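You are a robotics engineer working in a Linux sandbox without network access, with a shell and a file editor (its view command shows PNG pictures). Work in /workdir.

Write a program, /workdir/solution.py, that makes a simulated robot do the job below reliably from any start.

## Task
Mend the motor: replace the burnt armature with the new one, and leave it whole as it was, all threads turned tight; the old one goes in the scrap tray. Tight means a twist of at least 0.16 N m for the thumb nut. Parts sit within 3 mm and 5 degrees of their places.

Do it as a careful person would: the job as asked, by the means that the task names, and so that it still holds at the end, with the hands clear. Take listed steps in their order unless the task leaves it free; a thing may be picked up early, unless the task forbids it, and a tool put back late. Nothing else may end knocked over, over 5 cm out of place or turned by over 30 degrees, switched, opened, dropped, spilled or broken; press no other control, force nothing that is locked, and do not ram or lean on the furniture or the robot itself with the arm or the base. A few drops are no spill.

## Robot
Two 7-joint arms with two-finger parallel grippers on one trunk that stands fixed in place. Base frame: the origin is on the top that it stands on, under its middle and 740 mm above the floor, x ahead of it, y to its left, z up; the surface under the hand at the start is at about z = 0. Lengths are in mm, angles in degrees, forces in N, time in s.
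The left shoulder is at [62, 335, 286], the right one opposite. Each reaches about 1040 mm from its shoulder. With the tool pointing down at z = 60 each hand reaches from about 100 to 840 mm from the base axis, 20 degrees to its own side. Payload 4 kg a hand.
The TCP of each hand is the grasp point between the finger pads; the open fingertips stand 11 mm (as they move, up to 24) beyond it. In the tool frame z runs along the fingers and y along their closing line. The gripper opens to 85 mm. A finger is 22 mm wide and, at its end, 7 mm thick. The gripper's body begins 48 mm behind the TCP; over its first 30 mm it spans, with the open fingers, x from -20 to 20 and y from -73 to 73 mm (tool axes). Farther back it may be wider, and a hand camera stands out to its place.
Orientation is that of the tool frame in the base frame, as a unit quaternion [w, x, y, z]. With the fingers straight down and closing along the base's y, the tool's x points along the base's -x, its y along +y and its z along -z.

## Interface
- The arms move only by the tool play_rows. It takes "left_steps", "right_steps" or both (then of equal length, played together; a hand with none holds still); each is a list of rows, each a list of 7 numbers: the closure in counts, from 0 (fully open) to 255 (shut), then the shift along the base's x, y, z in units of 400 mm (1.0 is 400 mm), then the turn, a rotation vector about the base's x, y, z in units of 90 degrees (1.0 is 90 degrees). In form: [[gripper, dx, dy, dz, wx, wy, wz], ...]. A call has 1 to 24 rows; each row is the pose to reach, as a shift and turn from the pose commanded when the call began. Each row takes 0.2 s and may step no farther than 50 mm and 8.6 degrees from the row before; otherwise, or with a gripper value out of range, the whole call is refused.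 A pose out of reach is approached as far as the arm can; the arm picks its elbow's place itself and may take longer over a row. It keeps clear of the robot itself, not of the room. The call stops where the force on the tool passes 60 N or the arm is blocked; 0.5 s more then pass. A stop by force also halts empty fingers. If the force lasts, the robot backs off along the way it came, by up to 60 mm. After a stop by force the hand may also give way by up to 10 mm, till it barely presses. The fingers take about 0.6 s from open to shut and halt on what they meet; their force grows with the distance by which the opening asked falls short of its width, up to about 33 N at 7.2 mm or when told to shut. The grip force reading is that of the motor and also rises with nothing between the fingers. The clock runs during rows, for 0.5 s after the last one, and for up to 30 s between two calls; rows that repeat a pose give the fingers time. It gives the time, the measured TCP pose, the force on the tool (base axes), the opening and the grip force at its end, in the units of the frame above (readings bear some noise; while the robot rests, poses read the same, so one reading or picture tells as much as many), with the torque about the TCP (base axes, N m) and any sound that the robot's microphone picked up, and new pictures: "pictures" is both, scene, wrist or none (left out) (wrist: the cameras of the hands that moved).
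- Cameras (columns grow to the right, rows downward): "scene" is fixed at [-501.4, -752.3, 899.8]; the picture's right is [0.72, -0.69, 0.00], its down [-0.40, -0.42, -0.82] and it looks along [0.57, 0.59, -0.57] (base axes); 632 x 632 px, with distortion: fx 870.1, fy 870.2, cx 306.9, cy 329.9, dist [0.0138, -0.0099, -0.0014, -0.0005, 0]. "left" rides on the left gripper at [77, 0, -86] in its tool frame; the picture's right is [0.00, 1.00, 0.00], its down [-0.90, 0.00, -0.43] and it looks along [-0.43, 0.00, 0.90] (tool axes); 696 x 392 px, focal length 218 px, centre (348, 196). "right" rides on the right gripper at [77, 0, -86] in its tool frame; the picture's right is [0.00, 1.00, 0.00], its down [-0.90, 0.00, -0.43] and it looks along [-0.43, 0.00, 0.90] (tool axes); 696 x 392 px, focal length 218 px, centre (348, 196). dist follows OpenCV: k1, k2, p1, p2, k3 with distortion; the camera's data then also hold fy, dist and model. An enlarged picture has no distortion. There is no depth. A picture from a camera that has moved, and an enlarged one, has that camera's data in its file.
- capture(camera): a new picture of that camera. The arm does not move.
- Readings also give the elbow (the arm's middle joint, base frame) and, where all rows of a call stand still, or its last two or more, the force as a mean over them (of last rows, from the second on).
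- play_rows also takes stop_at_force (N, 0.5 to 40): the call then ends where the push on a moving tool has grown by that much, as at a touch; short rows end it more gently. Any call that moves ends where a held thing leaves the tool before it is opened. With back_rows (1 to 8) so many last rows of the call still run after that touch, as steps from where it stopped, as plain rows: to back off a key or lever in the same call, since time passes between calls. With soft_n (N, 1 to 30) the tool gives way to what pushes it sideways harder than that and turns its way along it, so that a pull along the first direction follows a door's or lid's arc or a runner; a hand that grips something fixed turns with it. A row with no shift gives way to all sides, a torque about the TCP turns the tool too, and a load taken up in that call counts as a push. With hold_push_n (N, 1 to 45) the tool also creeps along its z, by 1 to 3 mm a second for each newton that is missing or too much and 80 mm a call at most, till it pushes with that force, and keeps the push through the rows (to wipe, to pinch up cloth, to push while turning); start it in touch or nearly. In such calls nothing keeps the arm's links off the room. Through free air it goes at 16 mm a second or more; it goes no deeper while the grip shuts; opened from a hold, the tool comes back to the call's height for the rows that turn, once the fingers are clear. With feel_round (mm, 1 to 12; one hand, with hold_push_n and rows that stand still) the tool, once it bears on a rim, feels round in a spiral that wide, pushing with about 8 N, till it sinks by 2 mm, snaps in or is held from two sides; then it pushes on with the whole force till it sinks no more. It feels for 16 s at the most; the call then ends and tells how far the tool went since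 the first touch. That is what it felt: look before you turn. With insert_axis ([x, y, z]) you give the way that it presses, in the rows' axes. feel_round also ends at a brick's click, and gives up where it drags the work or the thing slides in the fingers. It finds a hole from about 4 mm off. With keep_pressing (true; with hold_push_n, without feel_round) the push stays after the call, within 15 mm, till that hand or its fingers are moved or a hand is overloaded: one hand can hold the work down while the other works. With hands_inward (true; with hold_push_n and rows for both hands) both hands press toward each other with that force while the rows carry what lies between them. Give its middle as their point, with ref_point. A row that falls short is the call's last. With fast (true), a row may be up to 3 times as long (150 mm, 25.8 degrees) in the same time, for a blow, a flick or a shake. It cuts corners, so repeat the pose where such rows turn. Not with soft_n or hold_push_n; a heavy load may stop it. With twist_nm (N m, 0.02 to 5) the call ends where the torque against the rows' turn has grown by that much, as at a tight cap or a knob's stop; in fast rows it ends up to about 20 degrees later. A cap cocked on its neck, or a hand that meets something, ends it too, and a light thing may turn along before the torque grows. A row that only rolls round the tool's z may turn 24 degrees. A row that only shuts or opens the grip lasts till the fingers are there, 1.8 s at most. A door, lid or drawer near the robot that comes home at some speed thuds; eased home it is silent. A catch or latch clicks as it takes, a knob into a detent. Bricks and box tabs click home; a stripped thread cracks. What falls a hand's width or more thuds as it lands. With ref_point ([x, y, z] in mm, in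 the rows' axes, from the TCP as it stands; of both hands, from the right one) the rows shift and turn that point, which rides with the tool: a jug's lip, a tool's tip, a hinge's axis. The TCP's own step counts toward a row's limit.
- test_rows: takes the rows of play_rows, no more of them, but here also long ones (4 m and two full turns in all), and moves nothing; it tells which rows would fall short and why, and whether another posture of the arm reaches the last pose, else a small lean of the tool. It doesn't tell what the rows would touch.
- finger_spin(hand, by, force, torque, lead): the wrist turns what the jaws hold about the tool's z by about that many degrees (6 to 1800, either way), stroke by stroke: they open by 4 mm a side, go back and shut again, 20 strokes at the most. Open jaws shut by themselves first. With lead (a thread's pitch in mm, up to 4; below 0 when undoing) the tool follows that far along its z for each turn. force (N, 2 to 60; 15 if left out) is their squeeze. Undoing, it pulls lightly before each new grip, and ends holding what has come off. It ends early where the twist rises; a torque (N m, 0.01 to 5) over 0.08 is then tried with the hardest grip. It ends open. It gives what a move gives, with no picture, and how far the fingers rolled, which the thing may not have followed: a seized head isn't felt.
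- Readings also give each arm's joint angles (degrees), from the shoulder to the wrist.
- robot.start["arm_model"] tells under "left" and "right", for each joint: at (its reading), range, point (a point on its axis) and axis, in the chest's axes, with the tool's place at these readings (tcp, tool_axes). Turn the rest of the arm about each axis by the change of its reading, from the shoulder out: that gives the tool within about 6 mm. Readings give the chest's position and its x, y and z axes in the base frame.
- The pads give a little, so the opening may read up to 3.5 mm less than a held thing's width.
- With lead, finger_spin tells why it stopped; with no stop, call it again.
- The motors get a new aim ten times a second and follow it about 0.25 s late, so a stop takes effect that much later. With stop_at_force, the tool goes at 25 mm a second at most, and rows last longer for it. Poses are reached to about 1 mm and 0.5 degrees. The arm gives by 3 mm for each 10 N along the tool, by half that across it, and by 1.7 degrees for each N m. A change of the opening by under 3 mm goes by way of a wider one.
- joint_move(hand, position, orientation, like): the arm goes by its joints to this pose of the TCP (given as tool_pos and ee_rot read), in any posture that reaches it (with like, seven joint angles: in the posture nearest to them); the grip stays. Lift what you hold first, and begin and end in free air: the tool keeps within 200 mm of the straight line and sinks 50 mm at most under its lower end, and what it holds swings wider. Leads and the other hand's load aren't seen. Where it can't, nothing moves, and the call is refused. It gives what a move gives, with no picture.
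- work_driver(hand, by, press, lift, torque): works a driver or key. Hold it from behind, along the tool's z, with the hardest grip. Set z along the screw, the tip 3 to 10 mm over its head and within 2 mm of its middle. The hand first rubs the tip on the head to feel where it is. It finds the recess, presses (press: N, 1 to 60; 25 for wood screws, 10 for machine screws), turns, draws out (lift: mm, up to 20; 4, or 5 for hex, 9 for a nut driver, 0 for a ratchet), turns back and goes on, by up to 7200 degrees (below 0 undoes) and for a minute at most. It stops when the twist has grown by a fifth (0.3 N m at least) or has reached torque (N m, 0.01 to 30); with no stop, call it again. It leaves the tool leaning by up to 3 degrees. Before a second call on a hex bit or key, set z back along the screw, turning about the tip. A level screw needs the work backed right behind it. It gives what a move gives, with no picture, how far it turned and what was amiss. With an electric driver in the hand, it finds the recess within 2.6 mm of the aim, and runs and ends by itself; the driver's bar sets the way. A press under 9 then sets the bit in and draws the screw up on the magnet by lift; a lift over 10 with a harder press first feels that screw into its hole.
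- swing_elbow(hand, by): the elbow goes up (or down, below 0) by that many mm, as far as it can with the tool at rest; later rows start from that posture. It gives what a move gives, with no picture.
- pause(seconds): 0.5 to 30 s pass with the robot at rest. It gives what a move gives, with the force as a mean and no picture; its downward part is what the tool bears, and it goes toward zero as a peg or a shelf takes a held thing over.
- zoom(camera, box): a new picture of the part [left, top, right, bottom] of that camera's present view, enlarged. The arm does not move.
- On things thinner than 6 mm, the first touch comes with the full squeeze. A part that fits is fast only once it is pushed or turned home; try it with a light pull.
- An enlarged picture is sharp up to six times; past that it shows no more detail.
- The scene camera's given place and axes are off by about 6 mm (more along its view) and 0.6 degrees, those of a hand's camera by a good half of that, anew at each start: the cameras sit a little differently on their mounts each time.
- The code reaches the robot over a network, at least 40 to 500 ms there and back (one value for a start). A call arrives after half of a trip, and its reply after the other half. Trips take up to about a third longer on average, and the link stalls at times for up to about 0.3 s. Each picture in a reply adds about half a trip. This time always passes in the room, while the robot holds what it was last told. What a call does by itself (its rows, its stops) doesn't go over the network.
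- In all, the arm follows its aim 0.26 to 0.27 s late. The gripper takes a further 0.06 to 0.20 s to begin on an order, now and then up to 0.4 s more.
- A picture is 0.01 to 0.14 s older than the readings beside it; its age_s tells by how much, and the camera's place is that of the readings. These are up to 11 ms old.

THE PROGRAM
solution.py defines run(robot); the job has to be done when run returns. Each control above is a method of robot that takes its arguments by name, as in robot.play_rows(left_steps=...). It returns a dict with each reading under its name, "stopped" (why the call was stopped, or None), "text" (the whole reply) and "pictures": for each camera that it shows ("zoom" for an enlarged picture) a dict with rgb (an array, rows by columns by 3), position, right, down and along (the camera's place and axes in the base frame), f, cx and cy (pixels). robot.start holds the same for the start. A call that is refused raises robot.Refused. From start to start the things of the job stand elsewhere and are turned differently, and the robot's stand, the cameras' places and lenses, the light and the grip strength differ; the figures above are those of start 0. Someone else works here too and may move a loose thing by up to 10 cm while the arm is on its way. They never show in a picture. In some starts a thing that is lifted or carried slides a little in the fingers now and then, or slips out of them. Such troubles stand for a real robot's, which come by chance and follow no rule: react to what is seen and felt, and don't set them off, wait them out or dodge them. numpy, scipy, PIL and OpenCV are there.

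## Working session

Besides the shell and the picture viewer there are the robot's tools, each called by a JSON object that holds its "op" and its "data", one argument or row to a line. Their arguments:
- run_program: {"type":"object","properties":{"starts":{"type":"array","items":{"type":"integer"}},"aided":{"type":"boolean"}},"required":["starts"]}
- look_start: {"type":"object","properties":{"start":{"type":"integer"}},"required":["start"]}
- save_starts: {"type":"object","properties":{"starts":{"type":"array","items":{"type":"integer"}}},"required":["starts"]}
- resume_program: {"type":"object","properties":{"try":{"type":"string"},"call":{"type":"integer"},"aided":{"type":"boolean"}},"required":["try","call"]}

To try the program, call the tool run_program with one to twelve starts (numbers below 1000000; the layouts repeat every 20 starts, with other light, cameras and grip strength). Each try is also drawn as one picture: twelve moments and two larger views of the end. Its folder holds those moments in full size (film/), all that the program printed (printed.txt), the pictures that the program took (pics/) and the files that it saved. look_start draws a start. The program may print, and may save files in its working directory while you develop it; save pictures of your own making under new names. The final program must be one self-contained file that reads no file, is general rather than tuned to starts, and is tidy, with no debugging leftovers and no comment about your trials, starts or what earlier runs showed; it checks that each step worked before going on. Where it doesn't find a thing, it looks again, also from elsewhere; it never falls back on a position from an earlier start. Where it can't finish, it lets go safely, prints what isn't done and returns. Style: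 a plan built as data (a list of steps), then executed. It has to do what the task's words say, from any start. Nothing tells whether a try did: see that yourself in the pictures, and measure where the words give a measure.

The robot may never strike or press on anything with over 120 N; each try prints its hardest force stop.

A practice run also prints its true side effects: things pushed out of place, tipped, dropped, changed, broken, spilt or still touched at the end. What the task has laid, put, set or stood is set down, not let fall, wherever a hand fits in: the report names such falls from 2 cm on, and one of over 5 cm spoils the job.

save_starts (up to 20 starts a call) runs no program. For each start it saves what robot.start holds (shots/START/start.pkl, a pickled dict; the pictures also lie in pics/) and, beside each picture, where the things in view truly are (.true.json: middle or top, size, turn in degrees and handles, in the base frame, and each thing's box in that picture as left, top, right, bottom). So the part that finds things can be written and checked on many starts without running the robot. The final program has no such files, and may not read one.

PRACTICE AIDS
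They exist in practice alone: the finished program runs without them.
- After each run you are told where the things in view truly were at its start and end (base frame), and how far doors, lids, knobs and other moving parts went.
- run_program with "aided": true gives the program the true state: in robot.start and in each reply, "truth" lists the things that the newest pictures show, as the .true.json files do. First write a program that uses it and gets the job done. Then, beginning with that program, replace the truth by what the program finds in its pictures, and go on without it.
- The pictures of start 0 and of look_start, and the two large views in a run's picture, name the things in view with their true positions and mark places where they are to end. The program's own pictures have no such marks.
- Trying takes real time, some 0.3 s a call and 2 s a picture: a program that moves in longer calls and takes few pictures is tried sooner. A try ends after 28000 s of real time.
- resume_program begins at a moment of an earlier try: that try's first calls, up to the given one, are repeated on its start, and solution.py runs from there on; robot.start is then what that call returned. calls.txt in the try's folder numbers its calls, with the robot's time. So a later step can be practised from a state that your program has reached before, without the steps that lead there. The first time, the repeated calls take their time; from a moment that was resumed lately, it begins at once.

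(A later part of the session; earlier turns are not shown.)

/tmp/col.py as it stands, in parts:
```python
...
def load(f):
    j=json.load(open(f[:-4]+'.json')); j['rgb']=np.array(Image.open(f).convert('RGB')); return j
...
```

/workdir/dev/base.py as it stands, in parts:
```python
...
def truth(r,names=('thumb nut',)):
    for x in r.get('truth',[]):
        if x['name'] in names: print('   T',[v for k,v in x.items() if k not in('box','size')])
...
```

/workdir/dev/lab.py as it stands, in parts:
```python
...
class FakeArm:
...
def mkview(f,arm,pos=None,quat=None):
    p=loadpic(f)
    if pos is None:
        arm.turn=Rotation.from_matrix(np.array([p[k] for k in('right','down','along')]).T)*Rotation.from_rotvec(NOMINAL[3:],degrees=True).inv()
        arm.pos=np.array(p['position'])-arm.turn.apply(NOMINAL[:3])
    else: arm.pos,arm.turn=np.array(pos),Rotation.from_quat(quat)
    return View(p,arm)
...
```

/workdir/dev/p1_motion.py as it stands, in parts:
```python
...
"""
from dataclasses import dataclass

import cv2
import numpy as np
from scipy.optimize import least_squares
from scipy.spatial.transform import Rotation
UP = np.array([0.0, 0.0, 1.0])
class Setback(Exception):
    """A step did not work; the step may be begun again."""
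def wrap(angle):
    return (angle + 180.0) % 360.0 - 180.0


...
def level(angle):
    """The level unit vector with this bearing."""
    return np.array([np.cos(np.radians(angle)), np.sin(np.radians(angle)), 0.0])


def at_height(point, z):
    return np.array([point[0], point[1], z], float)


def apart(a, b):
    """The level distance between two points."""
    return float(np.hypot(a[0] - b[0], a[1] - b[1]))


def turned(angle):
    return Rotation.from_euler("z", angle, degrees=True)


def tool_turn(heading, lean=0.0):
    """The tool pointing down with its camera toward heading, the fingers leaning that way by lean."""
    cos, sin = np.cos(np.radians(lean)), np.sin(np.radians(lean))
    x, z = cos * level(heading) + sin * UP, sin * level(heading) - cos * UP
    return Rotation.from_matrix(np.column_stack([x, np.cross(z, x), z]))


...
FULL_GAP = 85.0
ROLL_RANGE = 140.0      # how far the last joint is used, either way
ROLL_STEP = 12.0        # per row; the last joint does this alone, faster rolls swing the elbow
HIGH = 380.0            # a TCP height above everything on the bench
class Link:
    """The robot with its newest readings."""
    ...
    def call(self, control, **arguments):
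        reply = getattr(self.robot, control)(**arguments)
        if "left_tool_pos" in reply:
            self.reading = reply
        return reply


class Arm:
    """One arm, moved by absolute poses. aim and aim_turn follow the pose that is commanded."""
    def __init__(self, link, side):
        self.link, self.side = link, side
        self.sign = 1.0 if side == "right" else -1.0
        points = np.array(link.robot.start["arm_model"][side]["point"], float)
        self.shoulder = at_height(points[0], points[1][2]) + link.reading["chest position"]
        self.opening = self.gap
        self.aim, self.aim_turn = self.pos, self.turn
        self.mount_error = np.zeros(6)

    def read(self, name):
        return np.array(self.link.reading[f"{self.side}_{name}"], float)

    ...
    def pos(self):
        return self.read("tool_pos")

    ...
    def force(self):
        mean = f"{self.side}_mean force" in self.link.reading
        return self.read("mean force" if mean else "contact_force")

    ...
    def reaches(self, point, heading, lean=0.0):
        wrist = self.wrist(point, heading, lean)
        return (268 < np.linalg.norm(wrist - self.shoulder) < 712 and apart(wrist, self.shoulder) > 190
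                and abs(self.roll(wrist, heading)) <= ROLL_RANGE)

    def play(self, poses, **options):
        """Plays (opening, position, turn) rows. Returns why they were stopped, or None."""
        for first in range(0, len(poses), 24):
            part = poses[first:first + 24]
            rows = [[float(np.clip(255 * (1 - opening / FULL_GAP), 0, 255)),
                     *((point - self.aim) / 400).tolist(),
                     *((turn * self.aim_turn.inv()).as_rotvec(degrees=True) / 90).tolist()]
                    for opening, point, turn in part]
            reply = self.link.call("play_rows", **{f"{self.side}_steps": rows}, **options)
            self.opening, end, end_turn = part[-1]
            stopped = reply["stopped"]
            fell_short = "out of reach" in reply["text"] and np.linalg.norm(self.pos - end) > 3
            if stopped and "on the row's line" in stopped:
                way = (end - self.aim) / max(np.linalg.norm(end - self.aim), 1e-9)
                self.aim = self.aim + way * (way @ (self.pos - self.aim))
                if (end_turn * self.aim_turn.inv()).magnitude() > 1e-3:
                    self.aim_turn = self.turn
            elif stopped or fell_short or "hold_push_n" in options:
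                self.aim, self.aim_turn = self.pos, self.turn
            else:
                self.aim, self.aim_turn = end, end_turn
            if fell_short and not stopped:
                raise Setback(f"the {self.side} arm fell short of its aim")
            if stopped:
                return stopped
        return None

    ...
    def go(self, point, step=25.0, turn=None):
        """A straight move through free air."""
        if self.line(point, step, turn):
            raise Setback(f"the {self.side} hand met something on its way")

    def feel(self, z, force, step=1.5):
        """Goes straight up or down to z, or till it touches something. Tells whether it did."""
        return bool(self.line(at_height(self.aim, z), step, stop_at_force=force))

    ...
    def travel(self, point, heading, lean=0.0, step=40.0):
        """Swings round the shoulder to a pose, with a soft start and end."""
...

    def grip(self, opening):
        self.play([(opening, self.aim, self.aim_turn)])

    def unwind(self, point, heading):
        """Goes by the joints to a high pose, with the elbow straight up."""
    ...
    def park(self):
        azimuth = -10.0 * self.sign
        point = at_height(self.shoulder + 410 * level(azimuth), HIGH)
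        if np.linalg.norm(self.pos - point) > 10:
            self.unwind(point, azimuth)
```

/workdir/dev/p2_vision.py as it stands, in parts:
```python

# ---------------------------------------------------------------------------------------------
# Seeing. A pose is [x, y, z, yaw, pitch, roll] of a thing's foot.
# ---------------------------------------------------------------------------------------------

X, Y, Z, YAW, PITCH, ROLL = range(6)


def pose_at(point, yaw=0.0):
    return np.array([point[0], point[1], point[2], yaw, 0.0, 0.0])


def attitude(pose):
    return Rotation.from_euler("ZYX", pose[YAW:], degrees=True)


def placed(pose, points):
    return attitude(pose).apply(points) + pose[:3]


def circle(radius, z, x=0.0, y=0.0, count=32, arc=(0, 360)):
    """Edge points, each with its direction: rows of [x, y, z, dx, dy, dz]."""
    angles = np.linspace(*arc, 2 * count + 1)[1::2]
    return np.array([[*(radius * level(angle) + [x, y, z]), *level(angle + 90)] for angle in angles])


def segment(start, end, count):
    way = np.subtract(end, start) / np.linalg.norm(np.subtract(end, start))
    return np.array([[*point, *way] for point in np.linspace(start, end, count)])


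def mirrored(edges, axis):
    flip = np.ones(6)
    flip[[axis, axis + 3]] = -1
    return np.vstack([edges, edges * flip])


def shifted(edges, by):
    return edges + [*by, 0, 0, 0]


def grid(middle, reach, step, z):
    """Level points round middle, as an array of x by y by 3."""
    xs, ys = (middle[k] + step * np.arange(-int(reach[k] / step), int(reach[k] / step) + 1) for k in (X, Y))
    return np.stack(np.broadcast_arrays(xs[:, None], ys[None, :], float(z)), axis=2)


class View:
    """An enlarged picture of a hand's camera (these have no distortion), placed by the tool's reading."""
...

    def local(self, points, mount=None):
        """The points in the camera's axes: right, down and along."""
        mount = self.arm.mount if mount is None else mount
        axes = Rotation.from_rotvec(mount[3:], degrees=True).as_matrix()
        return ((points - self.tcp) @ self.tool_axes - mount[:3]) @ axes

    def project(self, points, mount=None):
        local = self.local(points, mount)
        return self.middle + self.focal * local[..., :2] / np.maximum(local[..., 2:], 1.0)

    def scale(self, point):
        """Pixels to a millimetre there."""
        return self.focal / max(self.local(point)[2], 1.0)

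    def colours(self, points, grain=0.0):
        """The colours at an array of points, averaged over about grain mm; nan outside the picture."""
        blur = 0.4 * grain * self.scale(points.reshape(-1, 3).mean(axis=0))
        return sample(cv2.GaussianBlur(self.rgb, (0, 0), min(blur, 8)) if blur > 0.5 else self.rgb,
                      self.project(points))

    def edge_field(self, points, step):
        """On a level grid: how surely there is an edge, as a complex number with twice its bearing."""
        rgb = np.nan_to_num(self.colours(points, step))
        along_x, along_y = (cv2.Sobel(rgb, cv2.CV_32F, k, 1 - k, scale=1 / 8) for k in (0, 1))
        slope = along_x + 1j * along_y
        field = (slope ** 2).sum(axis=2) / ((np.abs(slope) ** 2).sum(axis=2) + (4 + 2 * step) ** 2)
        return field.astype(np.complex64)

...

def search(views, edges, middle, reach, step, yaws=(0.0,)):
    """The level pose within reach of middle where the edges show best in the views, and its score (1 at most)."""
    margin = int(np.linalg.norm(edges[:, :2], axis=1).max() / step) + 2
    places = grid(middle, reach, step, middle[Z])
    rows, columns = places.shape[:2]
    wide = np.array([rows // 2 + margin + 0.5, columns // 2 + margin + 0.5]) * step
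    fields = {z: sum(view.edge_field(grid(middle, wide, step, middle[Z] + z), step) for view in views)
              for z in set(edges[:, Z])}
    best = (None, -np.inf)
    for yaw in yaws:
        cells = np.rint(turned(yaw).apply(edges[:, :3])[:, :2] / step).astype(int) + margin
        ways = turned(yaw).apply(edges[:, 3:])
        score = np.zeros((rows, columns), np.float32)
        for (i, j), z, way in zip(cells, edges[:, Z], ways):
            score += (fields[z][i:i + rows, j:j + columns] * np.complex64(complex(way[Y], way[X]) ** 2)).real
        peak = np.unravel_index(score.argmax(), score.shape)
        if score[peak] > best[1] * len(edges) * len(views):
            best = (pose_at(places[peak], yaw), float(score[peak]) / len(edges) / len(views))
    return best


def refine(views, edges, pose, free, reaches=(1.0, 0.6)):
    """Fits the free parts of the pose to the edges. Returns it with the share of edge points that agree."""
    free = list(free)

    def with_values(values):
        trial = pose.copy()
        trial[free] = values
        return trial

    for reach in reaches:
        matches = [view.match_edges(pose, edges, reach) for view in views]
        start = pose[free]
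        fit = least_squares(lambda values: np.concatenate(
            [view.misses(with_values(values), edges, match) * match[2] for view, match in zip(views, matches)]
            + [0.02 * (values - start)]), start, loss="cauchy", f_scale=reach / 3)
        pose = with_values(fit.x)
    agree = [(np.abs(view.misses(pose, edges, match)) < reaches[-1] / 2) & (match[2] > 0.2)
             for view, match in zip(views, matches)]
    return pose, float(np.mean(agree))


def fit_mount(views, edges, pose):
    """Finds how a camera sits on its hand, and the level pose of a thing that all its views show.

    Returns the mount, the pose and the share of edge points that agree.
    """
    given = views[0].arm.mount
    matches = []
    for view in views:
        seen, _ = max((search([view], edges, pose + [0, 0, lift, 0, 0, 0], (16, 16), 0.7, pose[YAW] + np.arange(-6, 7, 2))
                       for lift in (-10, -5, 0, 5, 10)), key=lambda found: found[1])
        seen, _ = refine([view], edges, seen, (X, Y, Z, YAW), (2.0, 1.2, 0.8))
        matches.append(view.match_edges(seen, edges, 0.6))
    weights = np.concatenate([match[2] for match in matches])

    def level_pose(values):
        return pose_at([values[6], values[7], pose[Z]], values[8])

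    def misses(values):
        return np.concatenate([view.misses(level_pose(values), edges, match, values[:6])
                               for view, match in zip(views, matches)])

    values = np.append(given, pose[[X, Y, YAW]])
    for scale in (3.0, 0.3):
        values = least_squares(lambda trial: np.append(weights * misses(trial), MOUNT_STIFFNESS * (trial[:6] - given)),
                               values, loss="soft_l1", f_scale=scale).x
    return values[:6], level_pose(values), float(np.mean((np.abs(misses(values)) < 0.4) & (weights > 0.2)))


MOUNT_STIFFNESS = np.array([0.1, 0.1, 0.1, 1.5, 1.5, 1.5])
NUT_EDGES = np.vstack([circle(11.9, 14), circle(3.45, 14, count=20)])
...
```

```bash
cd /workdir && python3 - <<'E'
s=open('dev/p1_motion.py').read()
s=s.replace('''        self.mount_error = np.zeros(6)
''','''        self.camera = link.robot.start["pictures"][side]
        axes = Rotation.from_matrix(np.transpose([self.camera[name] for name in ("right", "down", "along")]))
        self.mount = np.append(self.turn.inv().apply(self.camera["position"] - self.pos),
                               (self.turn.inv() * axes).as_rotvec(degrees=True))
''')
s=s.replace('''            rows = [[float(np.clip(255 * (1 - opening / FULL_GAP), 0, 255)),
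                     *((point - self.aim) / 400).tolist(),
                     *((turn * self.aim_turn.inv()).as_rotvec(degrees=True) / 90).tolist()]
                    for opening, point, turn in part]
''','''            rows, before = [], np.zeros(3)
            for opening, point, turn in part:
                swing = (turn * self.aim_turn.inv()).as_rotvec(degrees=True)
                if np.linalg.norm(swing - before) > 180:
                    swing *= 1 - 360 / np.linalg.norm(swing)
                before = swing
                rows.append([float(np.clip(255 * (1 - opening / FULL_GAP), 0, 255)),
                             *((point - self.aim) / 400).tolist(), *(swing / 90).tolist()])
''')
s=s.replace('''    def grip(self, opening):
        self.play([(opening, self.aim, self.aim_turn)])
''','''    def align(self, point):
        """Brings the measured TCP exactly over point."""
        for _ in range(4):
            if apart(self.pos, point) < 0.3:
                break
            self.go(self.aim + at_height(point - self.pos, 0), 5)

    def grip(self, opening):
        self.play([(opening, self.aim, self.aim_turn)])

    def rolling(self, opening, roll, lift=0.0):
        """The rows that turn the last joint to roll on the spot, rising by lift meanwhile."""
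        start = self.roll(self.aim, self.heading)
        shares = np.linspace(0, 1, int(np.ceil(abs(roll - start) / ROLL_STEP)) + 1)[1:]
        return [(opening, self.aim + lift * share * UP, turned((roll - start) * share) * self.aim_turn)
                for share in shares]

    def look(self, point, radius):
        """An enlarged picture of what lies within radius of point."""
        local = in_camera(point, self.pos, self.turn.as_matrix(), self.mount)
        size = np.array(self.camera["rgb"].shape[1::-1])
        middle = self.camera["f"] * local[:2] / local[2] + [self.camera["cx"], self.camera["cy"]]
        half = max(self.camera["f"] * radius * np.linalg.norm(local) / local[2] ** 2, 25)
        middle = np.clip(middle, 10, size - 10)
        box = np.append(np.maximum(middle - half, 0), np.minimum(middle + half, size))
        reply = self.link.call("zoom", camera=self.side, box=[int(edge) for edge in box])
        return View(reply["pictures"]["zoom"], self)
''')
s=s.replace('''# ---------------------------------------------------------------------------------------------
# The arms''','''def in_camera(points, tcp, tool_axes, mount):
    """The points in the axes (right, down, along) of a camera; mount is its place and rotation vector on the tool."""
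    return ((points - tcp) @ tool_axes - mount[:3]) @ Rotation.from_rotvec(mount[3:], degrees=True).as_matrix()


# ---------------------------------------------------------------------------------------------
# The arms''')
s=s.replace('from scipy.optimize import least_squares','from scipy.ndimage import distance_transform_edt\nfrom scipy.optimize import least_squares')
open('dev/p1_motion.py','w').write(s)

s=open('dev/p2_vision.py').read()
a=s.index('    def local(self'); b=s.index('    def colours(')
s=s[:a]+'''    def project(self, points, mount=None):
        local = in_camera(points, self.tcp, self.tool_axes, self.arm.mount if mount is None else mount)
        return self.middle + self.focal * local[..., :2] / np.maximum(local[..., 2:], 1.0)

    def scale(self, point):
        """Pixels to a millimetre there."""
        return self.focal / max(in_camera(point, self.tcp, self.tool_axes, self.arm.mount)[Z], 1.0)

'''+s[b:]
s=s.replace('''    def edge_field(self''','''    def tints(self, points, grain):
        """How much redder, brighter and bluer the points look than most of the picture, which is the mat."""
        ratios = np.log((self.colours(points, grain) + 4) / (np.median(self.rgb[::4, ::4], axis=(0, 1)) + 4))
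        red, green, blue = np.moveaxis(ratios, -1, 0)
        return red - green, green, blue - green

    def shows_mat(self, points):
        redder, brighter, bluer = self.tints(points, 3.0)
        return (redder < 0.22) & (np.abs(bluer + 0.1) < 0.32) & (brighter < 0.6) & (brighter > -1.2)

    def edge_field(self''')
a=s.index('def search('); b=s.index('def refine(')
s=s[:a]+'''def warm(view, points, step):
    """How surely the points show brass, copper or red."""
    return np.nan_to_num(np.clip((view.tints(points, step)[0] - 0.1) / 0.2, 0, 1))


@dataclass
class Shape:
    """How a thing looks in its own frame: its edges, and spots that have a tint."""
    edges: np.ndarray
    spots: np.ndarray = None
    tint: Callable = warm


def search(views, shape, middle, reach, step, yaws=(0.0,), avoid=()):
    """The level pose within reach of middle where the shape shows best in the views, and its score (1 at most)."""
    edges, spots = shape.edges, np.empty((0, 6)) if shape.spots is None else shape.spots
    margin = int(np.linalg.norm(np.vstack([edges, spots])[:, :2], axis=1).max() / step) + 2
    places = grid(middle, reach, step, middle[Z])
    rows, columns = places.shape[:2]

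    def layers(field, points):
        wide = np.array([rows // 2 + margin + 0.5, columns // 2 + margin + 0.5]) * step
        return {z: sum(field(view, grid(middle, wide, step, middle[Z] + z), step) for view in views) / len(views)
                for z in set(points[:, Z])}

    def mean_over(points, yaw, fields, factors):
        cells = np.rint(turned(yaw).apply(points[:, :3])[:, :2] / step).astype(int) + margin
        return sum((fields[z][i:i + rows, j:j + columns] * factor).real
                   for (i, j), z, factor in zip(cells, points[:, Z], factors)) / len(points)

    edge_layers, tint_layers = layers(View.edge_field, edges), layers(shape.tint, spots)
    best = (None, -np.inf)
    for yaw in yaws:
        ways = turned(yaw).apply(edges[:, 3:])
        score = mean_over(edges, yaw, edge_layers, ((ways[:, Y] + 1j * ways[:, X]) ** 2).astype(np.complex64))
        if len(spots):
            score *= mean_over(spots, yaw, tint_layers, np.ones(len(spots), np.float32))
        for point in avoid:
            score[np.linalg.norm(places[..., :2] - point[:2], axis=2) < 15] = -1
        peak = np.unravel_index(score.argmax(), score.shape)
        if score[peak] > best[1]:
            best = (pose_at(places[peak], yaw), float(score[peak]))
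    return best


def search_heights(views, shape, middle, reach, step, yaws):
    """The same for cameras that are not gauged yet, which misjudge heights."""
    return max((search(views, shape, middle[:3] + lift * UP, reach, step, yaws) for lift in (-10, -5, 0, 5, 10)),
               key=lambda found: found[1])


'''+s[b:]
s=s.replace('''def fit_mount(views, edges, pose):''','''def fit_mount(views, shape, pose):''').replace('''    given = views[0].arm.mount
''','''    given, edges = views[0].arm.mount, shape.edges
''')
s=s.replace('''        seen, _ = max((search([view], edges, pose + [0, 0, lift, 0, 0, 0], (16, 16), 0.7, pose[YAW] + np.arange(-6, 7, 2))
                       for lift in (-10, -5, 0, 5, 10)), key=lambda found: found[1])
''','''        seen, _ = search_heights([view], shape, pose, (16, 16), 0.7, pose[YAW] + np.arange(-6, 7, 2))
''')
a=s.index('MOUNT_STIFFNESS = ')
s=s[:a].rstrip()+'\n'
s=s.replace('X, Y, Z, YAW, PITCH, ROLL = range(6)\n','X, Y, Z, YAW, PITCH, ROLL = range(6)\nMOUNT_STIFFNESS = np.array([0.1, 0.1, 0.1, 1.5, 1.5, 1.5])\n')
open('dev/p2_vision.py','w').write(s)
s=open('dev/p1_motion.py').read()
s=s.replace('from dataclasses import dataclass\n','from dataclasses import dataclass\nfrom typing import Callable\n')
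open('dev/p1_motion.py','w').write(s)
E
cat > dev/p3_job.py <<'E'


# ---------------------------------------------------------------------------------------------
# The things of the job
# ---------------------------------------------------------------------------------------------

STUD_OFFSET, STUD_TOP, MOTOR_TOP = 36.0, 143.0, 146.0
BRACKET_SEAT, NUT_SEAT, ARMATURE_SEAT = 122.0, 132.0, 16.0
NUT_LOOSE = 138.5       # the foot of a nut that rests on the start of the thread
PITCH_OF_THREAD = 1.0
TIGHT = 0.25            # well over the 0.16 asked for
TRAY_HALF, TRAY_RIM, TRAY_FLOOR = np.array([85.0, 50.0]), 28.0, 4.0
SHAFT_RADIUS, CORE_RADIUS, CORE_END, PINCH = 4.0, 17.5, 22.0, 97.0

NUT_EDGES = np.vstack([circle(11.9, 14), circle(3.45, 14, count=20)])
BOSS_EDGES = np.vstack([circle(10.7, 14), circle(8.45, 14), circle(4.7, 14, count=20)])
BRACKET_EDGES = np.vstack([BOSS_EDGES, mirrored(circle(3.4, 10, STUD_OFFSET, count=20), X),
                           mirrored(segment((-45, 13, 10), (45, 13, 10), 20), Y),
                           mirrored(segment((48, -10, 10), (48, 10, 10), 8), X)])
ARMATURE_EDGES = np.vstack([circle(11.3, 103.7, count=40), circle(3.95, 117, count=20)])

MOTOR = Shape(np.vstack([mirrored(shifted(NUT_EDGES, (STUD_OFFSET, 0, NUT_SEAT)), X),
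                         shifted(BOSS_EDGES, (0, 0, BRACKET_SEAT)),
                         mirrored(segment((-22, 13, NUT_SEAT), (22, 13, NUT_SEAT), 12), Y)]))
TRAY = Shape(np.vstack([mirrored(segment((-70, 49, TRAY_RIM), (70, 49, TRAY_RIM), 28), Y),
                        mirrored(segment((84, -35, TRAY_RIM), (84, 35, TRAY_RIM), 20), X)]),
             mirrored(mirrored(segment((10, 35, 15), (70, 35, 15), 5), X), Y))


@dataclass
class Kind:
    shape: Shape
    height: float
    radius: float
    grip_z: float           # the TCP's height over its foot
    width: float            # between the pads
    entry: float            # the height of its foot where it begins to enter its seat
    spots: np.ndarray = None
    round: bool = True


NUT = Kind(Shape(NUT_EDGES), 14, 12, 28, 23.6, STUD_TOP, circle(8, 14, count=8))
BRACKET = Kind(Shape(BRACKET_EDGES), 14, 50, 25, 26.0, STUD_TOP, round=False)
ARMATURE = Kind(Shape(ARMATURE_EDGES), 118, 18, 112, 22.7, 95.0,
                np.vstack([circle(8, 103.7, count=8), circle(13, 78, count=8)]))


@dataclass
class Part:
    name: str
    kind: Kind
    home: np.ndarray = None     # its pose in the whole motor
    pose: np.ndarray = None     # where it was last seen or put
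    holder: Arm = None

    @property
    def top(self):
        return self.pose[:3] + self.kind.height * UP

    @property
    def carry_z(self):
        return MOTOR_TOP + 16 + self.kind.grip_z


# ---------------------------------------------------------------------------------------------
# Room for the hand
# ---------------------------------------------------------------------------------------------

BENCH_MIDDLE, BENCH_REACH, CELL = np.array([250.0, 0.0, 0.0]), (220.0, 420.0), 5.0
CAMERA_OUT = 77.0


def column(point, radius, top):
    """Points on the outside of an upright cylinder."""
    return np.vstack([circle(radius, z, point[X], point[Y], count=12)[:, :3] for z in np.arange(top, 0, -15)])


def crowding(obstacles, point, turn, opening):
    """How much the obstacle points crowd the hand in this pose; 0 if they are all well clear."""
    local = turn.inv().apply(obstacles[np.linalg.norm(obstacles - point, axis=1) < 330] - point)
    boxes = [(-11, 11, opening / 2 + 10, 24), (-20, 20, opening / 2 + 20, 6), (-20, 20, opening / 2 + 34, -8),
             (-40, 40, 73, -40), (0, 100, 35, -62)]
    distance = np.min([np.linalg.norm(np.maximum(0, [np.maximum(back - local[:, X], local[:, X] - front),
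                                                     np.abs(local[:, Y]) - half, local[:, Z] - end]), axis=0)
                       for back, front, half, end in boxes], axis=0)
    return float((np.maximum(0, 1 - distance / 20) ** 3).sum())


class Bench:
    """What stands where, as last seen."""

    def __init__(self):
        self.cells = grid(BENCH_MIDDLE, BENCH_REACH, CELL, 0.0)
        self.heights = np.zeros(self.cells.shape[:2])
        self.motor = self.tray = None
        self.nuts = [Part("first nut", NUT), Part("second nut", NUT)]
        self.bracket = Part("end bracket", BRACKET)
        self.burnt, self.new = Part("burnt armature", ARMATURE), Part("new armature", ARMATURE)

    def set_motor(self, pose):
        self.motor = pose
        seats = [(self.nuts[0], -STUD_OFFSET, NUT_SEAT), (self.nuts[1], STUD_OFFSET, NUT_SEAT),
                 (self.bracket, 0, BRACKET_SEAT), (self.burnt, 0, ARMATURE_SEAT), (self.new, 0, ARMATURE_SEAT)]
        for part, along, z in seats:
            part.home = pose_at(placed(pose, [along, 0, z]), pose[YAW])
            if part is not self.new:
                part.pose = part.home

    def within(self, point, radius):
        return np.linalg.norm(self.cells[..., :2] - point[:2], axis=2) < radius

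    def carve(self, views):
        """Heights from several views: nothing stands where any of them sees through to the mat."""
        self.heights[:] = 0
        standing = np.ones(self.heights.shape, bool)
        for z in range(0, 260, 20):
            standing &= ~np.any([view.shows_mat(self.cells + z * UP) for view in views], axis=0)
            self.heights += 20 * standing
        self.heights[self.within(self.motor, 62)] = 40
        in_tray = np.abs(attitude(self.tray).inv().apply((self.cells - self.tray[:3]).reshape(-1, 3))[:, :2])
        self.heights[(in_tray < TRAY_HALF + 8).all(axis=1).reshape(self.heights.shape)] = 1

    def obstacles(self, target):
        """Points on everything that the hand must miss when it goes for the target part."""
        heights = np.where(self.within(target.pose, target.kind.radius + 14), 0, self.heights)[::2, ::2]
        points = [self.cells[::2, ::2][heights >= z] + z * UP for z in range(20, 261, 20)]
        points += [column((0, 0), 45, 400), column(self.motor, 30, 96), placed(self.tray, TRAY.edges[:, :3])]
        points += [column(nut.home, 10, STUD_TOP) for nut in self.nuts]
        if target is not self.new and not self.new.holder:
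            points.append(column(self.new.pose, CORE_RADIUS, self.new.top[Z]))
        return np.vstack(points)

    def free_spot(self, arm):
        """Bare mat near the motor, with room for the hand."""
        tall = (self.heights > 90) | self.within(self.motor, 45) | self.within(self.new.pose, 25)
        taken = self.heights > 0
        for part in (*self.nuts, self.bracket):
            taken |= self.within(part.pose, part.kind.radius)
        room = np.minimum(distance_transform_edt(~taken) * CELL, distance_transform_edt(~tall) * CELL - 40)
        merit = np.minimum(room, 70) - 0.08 * np.linalg.norm(self.cells - self.motor[:3], axis=2)
        reach = np.linalg.norm(self.cells[..., :2] - arm.shoulder[:2], axis=2)
        merit[(reach < 290) | (reach > 600) | (self.cells[..., X] < 170)] = -np.inf
        return self.cells[np.unravel_index(merit.argmax(), merit.shape)]


# ---------------------------------------------------------------------------------------------
# The job
# ---------------------------------------------------------------------------------------------

STROKE = 120.0          # a stroke on a nut runs from this far on one side of the wrist's middle to the other
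OUTLOOKS = [((253, -170), (253, 0), (253, 170)), ((300, 250), (300, 80), (300, -90), (310, -260)),
            ((200, -80), (190, 90), (200, 260))]


class Job:
    def __init__(self, robot):
        self.link = Link(robot)
        self.right, self.left = Arm(self.link, "right"), Arm(self.link, "left")
        self.bench = Bench()

    def use(self, arm):
        """Clears the other arm away."""
        (self.left if arm is self.right else self.right).park()
        return arm

    # Finding things

    def outlooks(self):
        """Sets of pictures of the whole bench, each from other places than the one before."""
        arm = self.use(self.right)
        for places in OUTLOOKS:
            arm.unwind(at_height(places[0], HIGH), 0.0)
            views = []
            for place in places:
                arm.travel(at_height(place, 340), 0.0)
                views.append(arm.look(at_height(place, 0), 225))
            yield views

    def find_motor(self):
        for views in self.outlooks():
            pose, score = search_heights(views, MOTOR, BENCH_MIDDLE, BENCH_REACH, 2.0, np.arange(0, 180, 4))
            if score > 0.45:
                self.bench.set_motor(pose_at(at_height(pose, 0), pose[YAW]))
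                return
        raise Setback("the motor is not to be seen")

    def gauge(self, arm):
        """Measures the motor, and with it how this arm's camera sits."""
        motor = self.bench.motor
        azimuth = arm.azimuth(motor)
        self.use(arm).travel(at_height(motor, 300), azimuth - 125)
        views = []
        for roll, z, back in ((-125, 185, 0), (-70, 210, 80), (15, 185, 0), (95, 210, 80)):
            arm.travel(at_height(motor[:3] - back * level(azimuth + roll), z), azimuth + roll)
            views.append(arm.look(at_height(motor, MOTOR_TOP - 6), 54))
        arm.rise(230)
        mount, pose, agree = fit_mount(views, MOTOR, motor)
        if agree < 0.7:
            raise Setback("the pictures of the motor don't agree")
        arm.mount = mount
        self.bench.set_motor(pose)

    def spot_part(self, views, part):
        """Searches pictures of the whole bench for a part that stands on it."""
        others = [nut.pose for nut in self.bench.nuts if nut is not part and nut.pose[Z] < 5]
        pose, score = search(views, Shape(part.kind.shape.edges, part.kind.spots), BENCH_MIDDLE, BENCH_REACH, 1.5,
                             (0.0,) if part.kind.round else np.arange(0, 180, 3), others)
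        if score > 0.3 and not part.kind.round:
            pose[YAW] = part.pose[YAW] + wrap(2 * (pose[YAW] - part.pose[YAW])) / 2
        if score > 0.3:
            part.pose = pose
        return score > 0.3

    def survey(self, *parts):
        """Finds the tray and these parts, and maps what else stands about."""
        missing = "the tray"
        for views in self.outlooks():
            tray, score = search(views, TRAY, BENCH_MIDDLE, BENCH_REACH, 2.0, np.arange(0, 180, 2))
            if score > 0.3:
                self.bench.tray = tray
                self.bench.carve(views)
                missing = " and ".join(f"the {part.name}" for part in parts if not self.spot_part(views, part))
                if not missing:
                    return
        raise Setback(f"{missing} is not to be seen")

    def sight(self, arm, part, reach):
        """Measures a part that is within reach of where it is thought to be. Tells whether it is there."""
        kind = part.kind
        view = arm.look(part.top, kind.radius + reach + 3)
        yaws = part.pose[YAW] + (np.zeros(1) if kind.round else np.arange(-9, 9.1, 1.5))
        pose, _ = search([view], kind.shape, part.pose, (reach, reach), 0.5, yaws)
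        pose, agree = refine([view], kind.shape.edges, pose, (X, Y) if kind.round else (X, Y, YAW), (1.2, 0.9))
        if agree > 0.5:
            part.pose = pose
        return agree > 0.5

    # Taking and putting

    def best_heading(self, arm, part, foot, headings):
        """(cost, heading): the one of the headings that leaves the hand most room at this part."""
        obstacles, point = self.bench.obstacles(part), foot[:3] + part.kind.grip_z * UP
        return min([(crowding(obstacles, point, tool_turn(heading), part.kind.width + 16)
                     + abs(arm.roll(point, heading)) / 400, heading) for heading in headings
                    if arm.reaches(point, heading) and arm.reaches(at_height(point, part.carry_z), heading)],
                   default=(np.inf, None))

    def grip_headings(self, part):
        """The bracket and what is in the motor are gripped across the line of the studs."""
        if part.kind.round and part.pose[Z] < 5:
            return np.arange(0, 360, 15)
        return part.pose[YAW] + np.array([0, 180])

    def take(self, part):
        """Grips a part where it stands, and lifts it."""
        if part.holder:
            return part.holder
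        kind = part.kind
        for _ in range(3):
            choices = [(*self.best_heading(arm, part, part.pose, self.grip_headings(part)), arm)
                       for arm in ((self.right,) if part is self.bench.burnt else (self.right, self.left))]
            _, heading, arm = min(choices, key=lambda choice: choice[0] + (choice[2] is self.left))
            if heading is None:
                raise Setback(f"the {part.name} is out of reach")
            self.use(arm).rise(part.carry_z)
            arm.opening = kind.width + 16
            arm.travel(at_height(part.pose, max(part.carry_z - 50, MOTOR_TOP + 44)), heading)
            if self.sight(arm, part, 12) and self.lower_round(arm, part):
                break
            if part.pose[Z] > 5:
                raise Setback(f"the {part.name} is not to be seen in the motor")
            self.survey(part)
        else:
            raise Setback(f"the {part.name} is not where it seemed to be")
        arm.grip(kind.width + 4)
        self.close_on(arm, part)
        self.lift(arm, part)
        return arm

    def lower_round(self, arm, part):
        """Brings the open fingers down round a part, and makes sure that it is between them."""
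        point = part.pose[:3] + part.kind.grip_z * UP
        turn = None if part.kind.round else turned(wrap(2 * (part.pose[YAW] - arm.heading)) / 2) * arm.aim_turn
        arm.go(at_height(point, part.top[Z] + 30), turn=turn)
        arm.align(point)
        if arm.feel(point[Z], 6.0, 4.0) or not self.sight(arm, part, 5):
            arm.rise(MOTOR_TOP + 44)
            return False
        arm.align(part.pose[:3])
        return True

    def close_on(self, arm, part):
        arm.grip(0)
        if abs(arm.gap - part.kind.width) > 3:
            arm.grip(part.kind.width + 16)
            raise Setback(f"the fingers closed to {arm.gap:.0f} mm on the {part.name}")
        part.holder = arm
        part.in_hand = wrap(part.pose[YAW] - arm.heading)

    def lift(self, arm, part):
        if part.pose[Z] > 5 and arm.feel(part.kind.entry + part.kind.grip_z + 6, 15.0, 4.0):
            raise Setback(f"the {part.name} sticks in the motor")
        arm.rise(part.carry_z)
        self.check_hold(part)

    def check_hold(self, part):
        arm = part.holder
        if arm.gap < part.kind.width - 5:
            part.holder = None
            part.pose = pose_at(at_height(arm.pos, 0), part.pose[YAW])
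            raise Setback(f"the {part.name} slipped out of the fingers")

    def carry(self, part, point, heading, lean=0.0):
        part.holder.travel(point, heading, lean)
        self.check_hold(part)

    def sight_in_hand(self, part):
        """Where the foot of a held part is from the TCP."""
        arm = part.holder
        part.pose = pose_at(arm.pos - part.kind.grip_z * UP, arm.heading + part.in_hand)
        if not self.sight(arm, part, 8):
            raise Setback(f"the {part.name} does not sit in the fingers as it should")
        return part.pose[:3] - arm.pos

    def let_go(self, part, pose):
        arm = part.holder
        arm.grip(part.kind.width + 12)
        part.holder, part.pose = None, pose

    def lay_aside(self, part):
        """Sets a part down on bare mat."""
        if part.pose[Z] < 5 and not part.holder:
            return self.survey(part)
        arm = self.take(part)
        for _ in range(5):
            spot = self.bench.free_spot(arm)
            _, heading = self.best_heading(arm, part, spot, arm.azimuth(spot) + np.arange(-90, 91, 15))
            self.carry(part, at_height(spot - 0.6 * CAMERA_OUT * level(heading), part.carry_z), heading)
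            if arm.look(spot, 100).shows_mat(grid(spot, (30, 30), 3, 0)).mean() > 0.97:
                break
            self.bench.heights[self.bench.within(spot, 45)] = 120
        else:
            raise Setback("no bare place was found")
        self.carry(part, at_height(spot, part.carry_z), heading)
        arm.go(at_height(spot, part.kind.grip_z + 12))
        self.check_hold(part)
        if not arm.feel(part.kind.grip_z - 8, 3.0) or arm.pos[Z] > part.kind.grip_z + 9:
            raise Setback(f"the {part.name} did not come to rest on the mat")
        self.let_go(part, pose_at(at_height(arm.pos, 0), arm.heading + part.in_hand))
        arm.rise(part.carry_z)

    def seat(self, part, foot_z):
        """Puts a part into the motor, till its foot is at this height."""
        arm, kind = self.take(part), part.kind
        if kind is NUT:
            headings = arm.azimuth(part.home) + np.array([0.0])
        else:
            headings = part.home[YAW] - (0 if kind.round else part.in_hand) + np.array([0, 180])
        heading = next(heading for heading in sorted(headings, key=lambda way: abs(arm.roll(part.home, way)) > ROLL_RANGE))
        if kind.round:
            heading = min(headings, key=lambda way: abs(arm.roll(part.home, way)))
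        self.carry(part, at_height(part.home, part.carry_z), heading)
        offset = self.sight_in_hand(part)
        twist = turned(0 if kind.round else wrap(2 * (part.home[YAW] - part.pose[YAW])) / 2)
        point = at_height(part.home[:3] - twist.apply(offset), foot_z + kind.grip_z)
        arm.go(at_height(point, arm.aim[Z]), turn=twist * arm.aim_turn)
        arm.align(point)
        if not arm.feel(kind.entry + kind.grip_z + 4, 4.0, 4.0):
            arm.align(point)
            arm.feel(point[Z] - 5, 4.0, 1.5 if kind is NUT else 3.0)
        if arm.pos[Z] > point[Z] + 2.5:
            arm.play([(arm.opening, arm.aim, arm.aim_turn)] * 2, hold_push_n=8.0, feel_round=4.0)
        self.check_hold(part)
        if arm.pos[Z] > point[Z] + 2.5:
            arm.rise(part.carry_z, 10)
            raise Setback(f"the {part.name} did not go down to its seat")
        self.let_go(part, pose_at(at_height(part.home, foot_z), part.home[YAW]))

    def refit(self, part):
        self.seat(part, part.home[Z])
        arm = self.right if self.right.pos[Z] < self.left.pos[Z] else self.left
        arm.rise(MOTOR_TOP + 44, 10)
        if not self.sight(arm, part, 4):
            raise Setback(f"the {part.name} is not to be seen in its seat")

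    # The nuts

    def regrip(self, arm, nut, roll):
        """Opens the fingers, turns the wrist to roll and grips the nut anew."""
        opening = NUT.width + 11
        rows = [(opening, arm.aim, arm.aim_turn), *arm.rolling(opening, roll)]
        if arm.play([*rows, (0, *rows[-1][1:])]) or abs(arm.gap - NUT.width) > 3:
            raise Setback(f"the fingers did not get hold of the {nut.name}")

    def come_to_nut(self, nut, roll):
        arm = self.use(self.right)
        arm.rise(nut.carry_z)
        arm.opening = NUT.width + 11
        arm.travel(at_height(nut.home, nut.carry_z), arm.azimuth(nut.home) + roll)
        if not self.sight(arm, nut, 5):
            raise Setback(f"the {nut.name} is not to be seen on its stud")
        arm.align(nut.home[:3])
        if arm.feel(nut.pose[Z] + NUT.grip_z, 6.0, 4.0):
            raise Setback(f"the fingers met something at the {nut.name}")
        arm.align(nut.home[:3])
        return arm

    def comes_off(self, arm):
        """Tries the gripped nut with a light pull; if it is still on its thread, the hand comes back."""
        start = arm.aim
        arm.go(start + 3 * UP)
        if arm.force[Z] > -4:
            return True
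        arm.go(start)
        return False

    def unscrew(self, nut):
        """Turns a nut off its thread, and lifts it off the stud."""
        if nut.holder or nut.pose[Z] < 5:
            return
        arm = self.come_to_nut(nut, -STROKE)
        rise = 2 * STROKE / 360 * PITCH_OF_THREAD
        for _ in range(15):
            self.regrip(arm, nut, -STROKE)
            if arm.play(arm.rolling(0, STROKE, rise)):
                raise Setback(f"the {nut.name} would not turn")
            nut.pose = pose_at(at_height(nut.home, min(nut.pose[Z] + rise, NUT_LOOSE)))
            if nut.pose[Z] > NUT_LOOSE - 1.5 and self.comes_off(arm):
                nut.holder, nut.in_hand = arm, 0.0
                return self.lift(arm, nut)
            arm.aim = at_height(arm.aim, arm.aim[Z])
        raise Setback(f"the {nut.name} did not come off")

    def screw_on(self, nut):
        """Sets a nut on its stud and runs it down till it bears on the bracket."""
        arm = self.right
        if nut.holder or nut.pose[Z] < 5:
            self.seat(nut, NUT_LOOSE)
            arm.go(at_height(arm.aim, NUT_LOOSE + NUT.grip_z))
            arm.align(nut.home[:3])
        else:
            self.come_to_nut(nut, STROKE)
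        sink = 2 * STROKE / 360 * PITCH_OF_THREAD
        for _ in range(14):
            self.regrip(arm, nut, STROKE)
            if arm.play(arm.rolling(0, -STROKE, -sink if arm.aim[Z] > NUT_SEAT + NUT.grip_z else 0), twist_nm=0.15):
                nut.pose = nut.home
                return
        raise Setback(f"the {nut.name} did not run down")

    def tighten(self, nut):
        arm = self.right
        arm.grip(NUT.width + 11)
        arm.align(nut.home[:3])
        self.regrip(arm, nut, 60)
        twists = []
        while arm.roll(arm.aim, arm.heading) > -STROKE:
            arm.play([(0, arm.aim, turned(-4) * arm.aim_turn)])
            twists.append(arm.read("torque")[Z])
            if np.mean(twists[-2:]) >= TIGHT or (len(twists) > 8 and np.mean(twists[-6:]) > 0.2):
                break
        else:
            raise Setback(f"the {nut.name} did not get tight")
        arm.grip(NUT.width + 11)
        arm.rise(nut.carry_z)

    # The burnt armature

    def way_into_tray(self, arm, lean):
        """Where the burnt armature's tip is to stand, and which way it is to point when it lies."""
        bench, choices = self.bench, []
        obstacles = bench.obstacles(bench.burnt)
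        for swing in (0, 180, -12, 12, 168, 192):
            for aside in (0, -8, 8):
                heading = bench.tray[YAW] + swing
                tip = placed(bench.tray, [0, aside, TRAY_FLOOR]) + 57 * level(heading)
                points = [self.laying_point(tip, heading, lean, tilt) for tilt in (lean, 55, 88)]
                if all(arm.reaches(point, heading, lean) for point in (*points, at_height(points[0], bench.burnt.carry_z))):
                    cost = sum(crowding(obstacles, point, tool_turn(heading, lean), ARMATURE.width + 8) for point in points)
                    choices.append((cost + abs(aside) / 20 + abs(wrap(2 * swing)) / 50
                                    + abs(arm.roll(points[0], heading)) / 200, heading, tip))
        if not choices:
            raise Setback("the tray is out of reach")
        return min(choices, key=lambda choice: choice[0])[1:]

    @staticmethod
    def laying_point(tip, heading, lean, tilt):
        """The TCP while the armature, pinched lightly, tips over by tilt with its end on the floor."""
        sin, cos = np.sin(np.radians(tilt)), np.cos(np.radians(tilt))
        height = max(SHAFT_RADIUS * sin + PINCH * cos, CORE_RADIUS * sin + (PINCH - CORE_END) * cos)
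        return tip - PINCH * sin * level(heading) + height * UP - tool_turn(heading, lean).apply([0, 0, ARMATURE.grip_z - PINCH])

    def scrap(self):
        """Lays the burnt armature down in the tray."""
        burnt, lean = self.bench.burnt, 22.0
        arm = self.take(burnt)
        heading, tip = self.way_into_tray(arm, lean)
        start = self.laying_point(tip, heading, lean, lean)
        self.carry(burnt, at_height(start, burnt.carry_z), heading, lean)
        arm.go(start + 14 * UP)
        self.check_hold(burnt)
        if not arm.feel(start[Z] - 10, 2.5, 2.0):
            raise Setback("the floor of the tray was not felt")
        arm.grip(ARMATURE.width - 3.5)
        arm.play([(arm.opening, self.laying_point(tip, heading, lean, tilt), arm.aim_turn)
                  for tilt in np.linspace(lean, 87, 24)], stop_at_force=12.0)
        self.let_go(burnt, pose_at(self.bench.tray))
        arm.go(arm.aim - arm.aim_turn.apply([0, 0, 50]), 10)
        arm.rise(220)

    def clear(self):
        for arm in (self.right, self.left):
            arm.park()

    def plan(self):
        bench = self.bench
        first, second = bench.nuts
        return [
            ("find the motor", self.find_motor),
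            ("gauge the left camera", self.gauge, self.left),
            ("gauge the right camera", self.gauge, self.right),
            ("find the tray and the new armature", self.survey, bench.new),
            ("unscrew the first nut", self.unscrew, first),
            ("lay the first nut aside", self.lay_aside, first),
            ("unscrew the second nut", self.unscrew, second),
            ("lay the second nut aside", self.lay_aside, second),
            ("lay the end bracket aside", self.lay_aside, bench.bracket),
            ("look over the bench", self.survey, bench.new),
            ("put the burnt armature in the tray", self.scrap),
            ("put the new armature in", self.refit, bench.new),
            ("put the end bracket on", self.refit, bench.bracket),
            ("screw the first nut on", self.screw_on, first),
            ("tighten the first nut", self.tighten, first),
            ("screw the second nut on", self.screw_on, second),
            ("tighten the second nut", self.tighten, second),
            ("take the hands away", self.clear),
        ]


def run(robot):
    job = Job(robot)
    plan = job.plan()
    for number, (name, step, *arguments) in enumerate(plan):
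        for _ in range(3):
            try:
                step(*arguments)
                break
            except (Setback, robot.Refused) as trouble:
                print(f"{name}: {trouble}")
        else:
            print("Not done:", "; ".join(entry[0] for entry in plan[number:]))
            return
    print("The motor is mended.")
E
cat > dev/hook.py <<'E'


# ---- dev hook ----
import pickle as _pk, sys as _sys, functools as _ft
_LOG = open("log.txt", "w"); _ST = {"n": 0, "t": 0, "views": [], "truth": {}}
def _log(*a):
    print("%4d %6.1f" % (_ST["n"], _ST["t"]), *a, file=_LOG, flush=True)
def _r(a, k=1): return np.round(np.asarray(a, float), k).tolist()
_call0 = Link.call
_NAMES = ("thumb nut", "end bracket", "burnt armature", "new armature", "scrap tray")
def _call(self, control, **k):
    r = _call0(self, control, **k); _ST["n"] += 1; _ST["t"] = r.get("time", _ST["t"])
    side = k.get("hand") or k.get("camera") or ("left" if "left_steps" in k else "right")
    if control != "zoom":
        g = lambda n: r.get(f"{side}_{n}")
        ex = [l[:170] for l in r["text"].split("\n") if l and not l.startswith(("left_", "right_", "chest", "time", "stopped")) and "allow a turn" not in l]
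        _log("   ", control[:5], side[0], len(k.get(side + "_steps", [])), {a: b for a, b in k.items() if a in ("stop_at_force", "twist_nm", "feel_round", "hold_push_n")} or "", g("tool_pos"), "F", g("contact_force"), "T", g("torque"), "gap", g("finger_gap"), g("gripper_force"), "J", _r(g("joint angles"), 0), (r["stopped"] or "")[:90], ex or "")
    for t in r.get("truth", []) or []:
        if t["name"] in _NAMES and "centre" in t:
            _log("        T", t["name"], t["centre"], t["yaw"], t["tilt"])
    return r
Link.call = _call
_view0 = View.__init__
def _view(self, picture, arm):
    _view0(self, picture, arm)
    _ST["views"].append((_ST["n"], arm.side, arm.pos, arm.turn.as_quat(), arm.mount.copy())); _pk.dump(_ST["views"], open("views.pkl", "wb"))
    _log("    view", len(_ST["views"]) - 1)
View.__init__ = _view
def _wrapf(name):
    f = globals()[name]
    def g(*a, **k):
        r = f(*a, **k)
        if _sys._getframe(1).f_code.co_name not in ("<genexpr>", "fit_mount"): _log("   >", name, [_r(x, 2) for x in r if x is not None])
        return r
    globals()[name] = g
for _n in ("search", "search_heights", "refine", "fit_mount"): _wrapf(_n)
def _wrapm(name):
    f = getattr(Job, name)
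    @_ft.wraps(f)
    def g(self, *a, **k):
        _log("==", name, [getattr(x, "name", getattr(x, "side", "")) for x in a])
        try: return f(self, *a, **k)
        except Exception as e:
            _log("!!", name, repr(e)); raise
    setattr(Job, name, g)
for _n, _f in list(vars(Job).items()):
    if callable(_f) and not isinstance(_f, staticmethod) and _n not in ("__init__", "use", "outlooks", "plan", "best_heading", "grip_headings", "check_hold", "regrip"): _wrapm(_n)
E
cat > dev/build.sh <<'E'
#!/bin/bash
cd /workdir && cat dev/p1_motion.py dev/p2_vision.py dev/p3_job.py "$@" > solution.py && python3 -m py_compile solution.py && wc -l solution.py
E
chmod +x dev/build.sh; dev/build.sh dev/hook.py
cat > /tmp/sv.py <<'E'
import sys,time; sys.path.insert(0,'/workdir/dev')
from lab import *
np.set_printoptions(precision=1,suppress=True,linewidth=170)
for d in sorted(glob.glob('runs/015_*')):
    T=pickle.load(open(d+'/truth.pkl','rb')); g=lambda n:[t for t in T if t['name']==n and 'centre' in t][0]; M=np.array(g('end bracket')['centre'])
    log=pickle.load(open(d+'/log.pkl','rb')); fs=sorted(glob.glob(d+'/pics/*_zoom.png'))
    A=FakeArm(); vs=[mkview(f,A,l[1],l[3]) for f,l in zip(fs[:4],log[:4])]
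    sv=[mkview(f,A) for f in sorted(glob.glob(d+'/pics/*_right.png'))[1:]]
    t0=time.time(); p0,s0=search_heights(sv,MOTOR,BENCH_MIDDLE,BENCH_REACH,2.0,np.arange(0,180,4)); t1=time.time()
    A.mount,p,ag=fit_mount(vs,MOTOR,pose_at(at_height(p0,0),p0[3])); t2=time.time()
    tr,s1=search(sv, TRAY, BENCH_MIDDLE, BENCH_REACH, 2.0, np.arange(0, 180, 2)); t3=time.time()
    sh=Shape(ARMATURE.shape.edges,ARMATURE.spots)
    an,s2=search(sv,sh,BENCH_MIDDLE,BENCH_REACH,1.5); _,s3=search(sv,sh,BENCH_MIDDLE,BENCH_REACH,1.5,avoid=[an])
    nn,s4=search(sv,Shape(NUT.shape.edges,NUT.spots),BENCH_MIDDLE,BENCH_REACH,1.5); bb,s5=search(sv,BRACKET.shape,BENCH_MIDDLE,BENCH_REACH,1.5,np.arange(0,180,3))
    B=Bench(); B.set_motor(p); B.tray=tr; B.new.pose=an; B.carve(sv); A.shoulder=np.array([62,-335,286.]); 
    print(d[-2:],'motor %.2f'%s0,'tray',tr[:2]-g('scrap tray')['centre'][:2],wrap(2*(tr[3]-g('scrap tray')['yaw']-90))/2,'%.2f'%s1,'arm',an[:2]-g('new armature')['centre'][:2],'%.2f next %.2f false nut %.2f'%(s2,s3,s4),nn[:2],'br %.2f'%s5,'spot',B.free_spot(A),'t %.1f %.1f %.1f'%(t1-t0,t2-t1,t3-t2))
E
python3 /tmp/sv.py
```

```text
1078 solution.py
32 motor 0.72 tray [ 1. -4.] 0.0 0.95 arm [-1.5  0.5] 0.73 next 0.22 false nut 0.45 [193. 336.] br 0.36 spot [310.  35.   0.] t 4.3 0.6 0.8
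33 motor 0.75 tray [ 0. -2.] 1.0 0.95 arm [-1.  1.] 0.56 next 0.23 false nut 0.40 [191.5 345. ] br 0.33 spot [ 325. -130.    0.] t 4.2 0.6 0.8
34 motor 0.72 tray [3. 0.] 1.0 0.85 arm [1. 1.] 0.42 next 0.23 false nut 0.39 [193.  388.5] br 0.34 spot [ 330. -100.    0.] t 4.2 0.7 0.9
35 motor 0.76 tray [-1. -4.] 0.0 0.94 arm [ 0.  -1.5] 0.74 next 0.20 false nut 0.35 [401.5 -37.5] br 0.29 spot [235. 190.   0.] t 4.2 0.6 0.8
36 motor 0.73 tray [ 3. -1.] -1.0 0.90 arm [-0.5  2.5] 0.62 next 0.20 false nut 0.37 [193. 348.] br 0.29 spot [305.  55.   0.] t 4.0 0.6 0.8
37 motor 0.77 tray [ 3. -1.] -1.0 0.94 arm [-1.5  1.5] 0.74 next 0.26 false nut 0.34 [266.5 270. ] br 0.31 spot [ 315. -185.    0.] t 4.1 0.6 0.8
38 motor 0.73 tray [ 2. -2.] 0.0 0.95 arm [-0.5 -1. ] 0.73 next 0.20 false nut 0.38 [190. 345.] br 0.29 spot [175. 185.   0.] t 4.1 0.6 0.8
46 motor 0.76 tray [-2. -2.] -1.0 0.85 arm [-2.  -0.5] 0.67 next 0.22 false nut 0.35 [197.5 405. ] br 0.30 spot [315. 175.   0.] t 4.1 0.6 0.8
```

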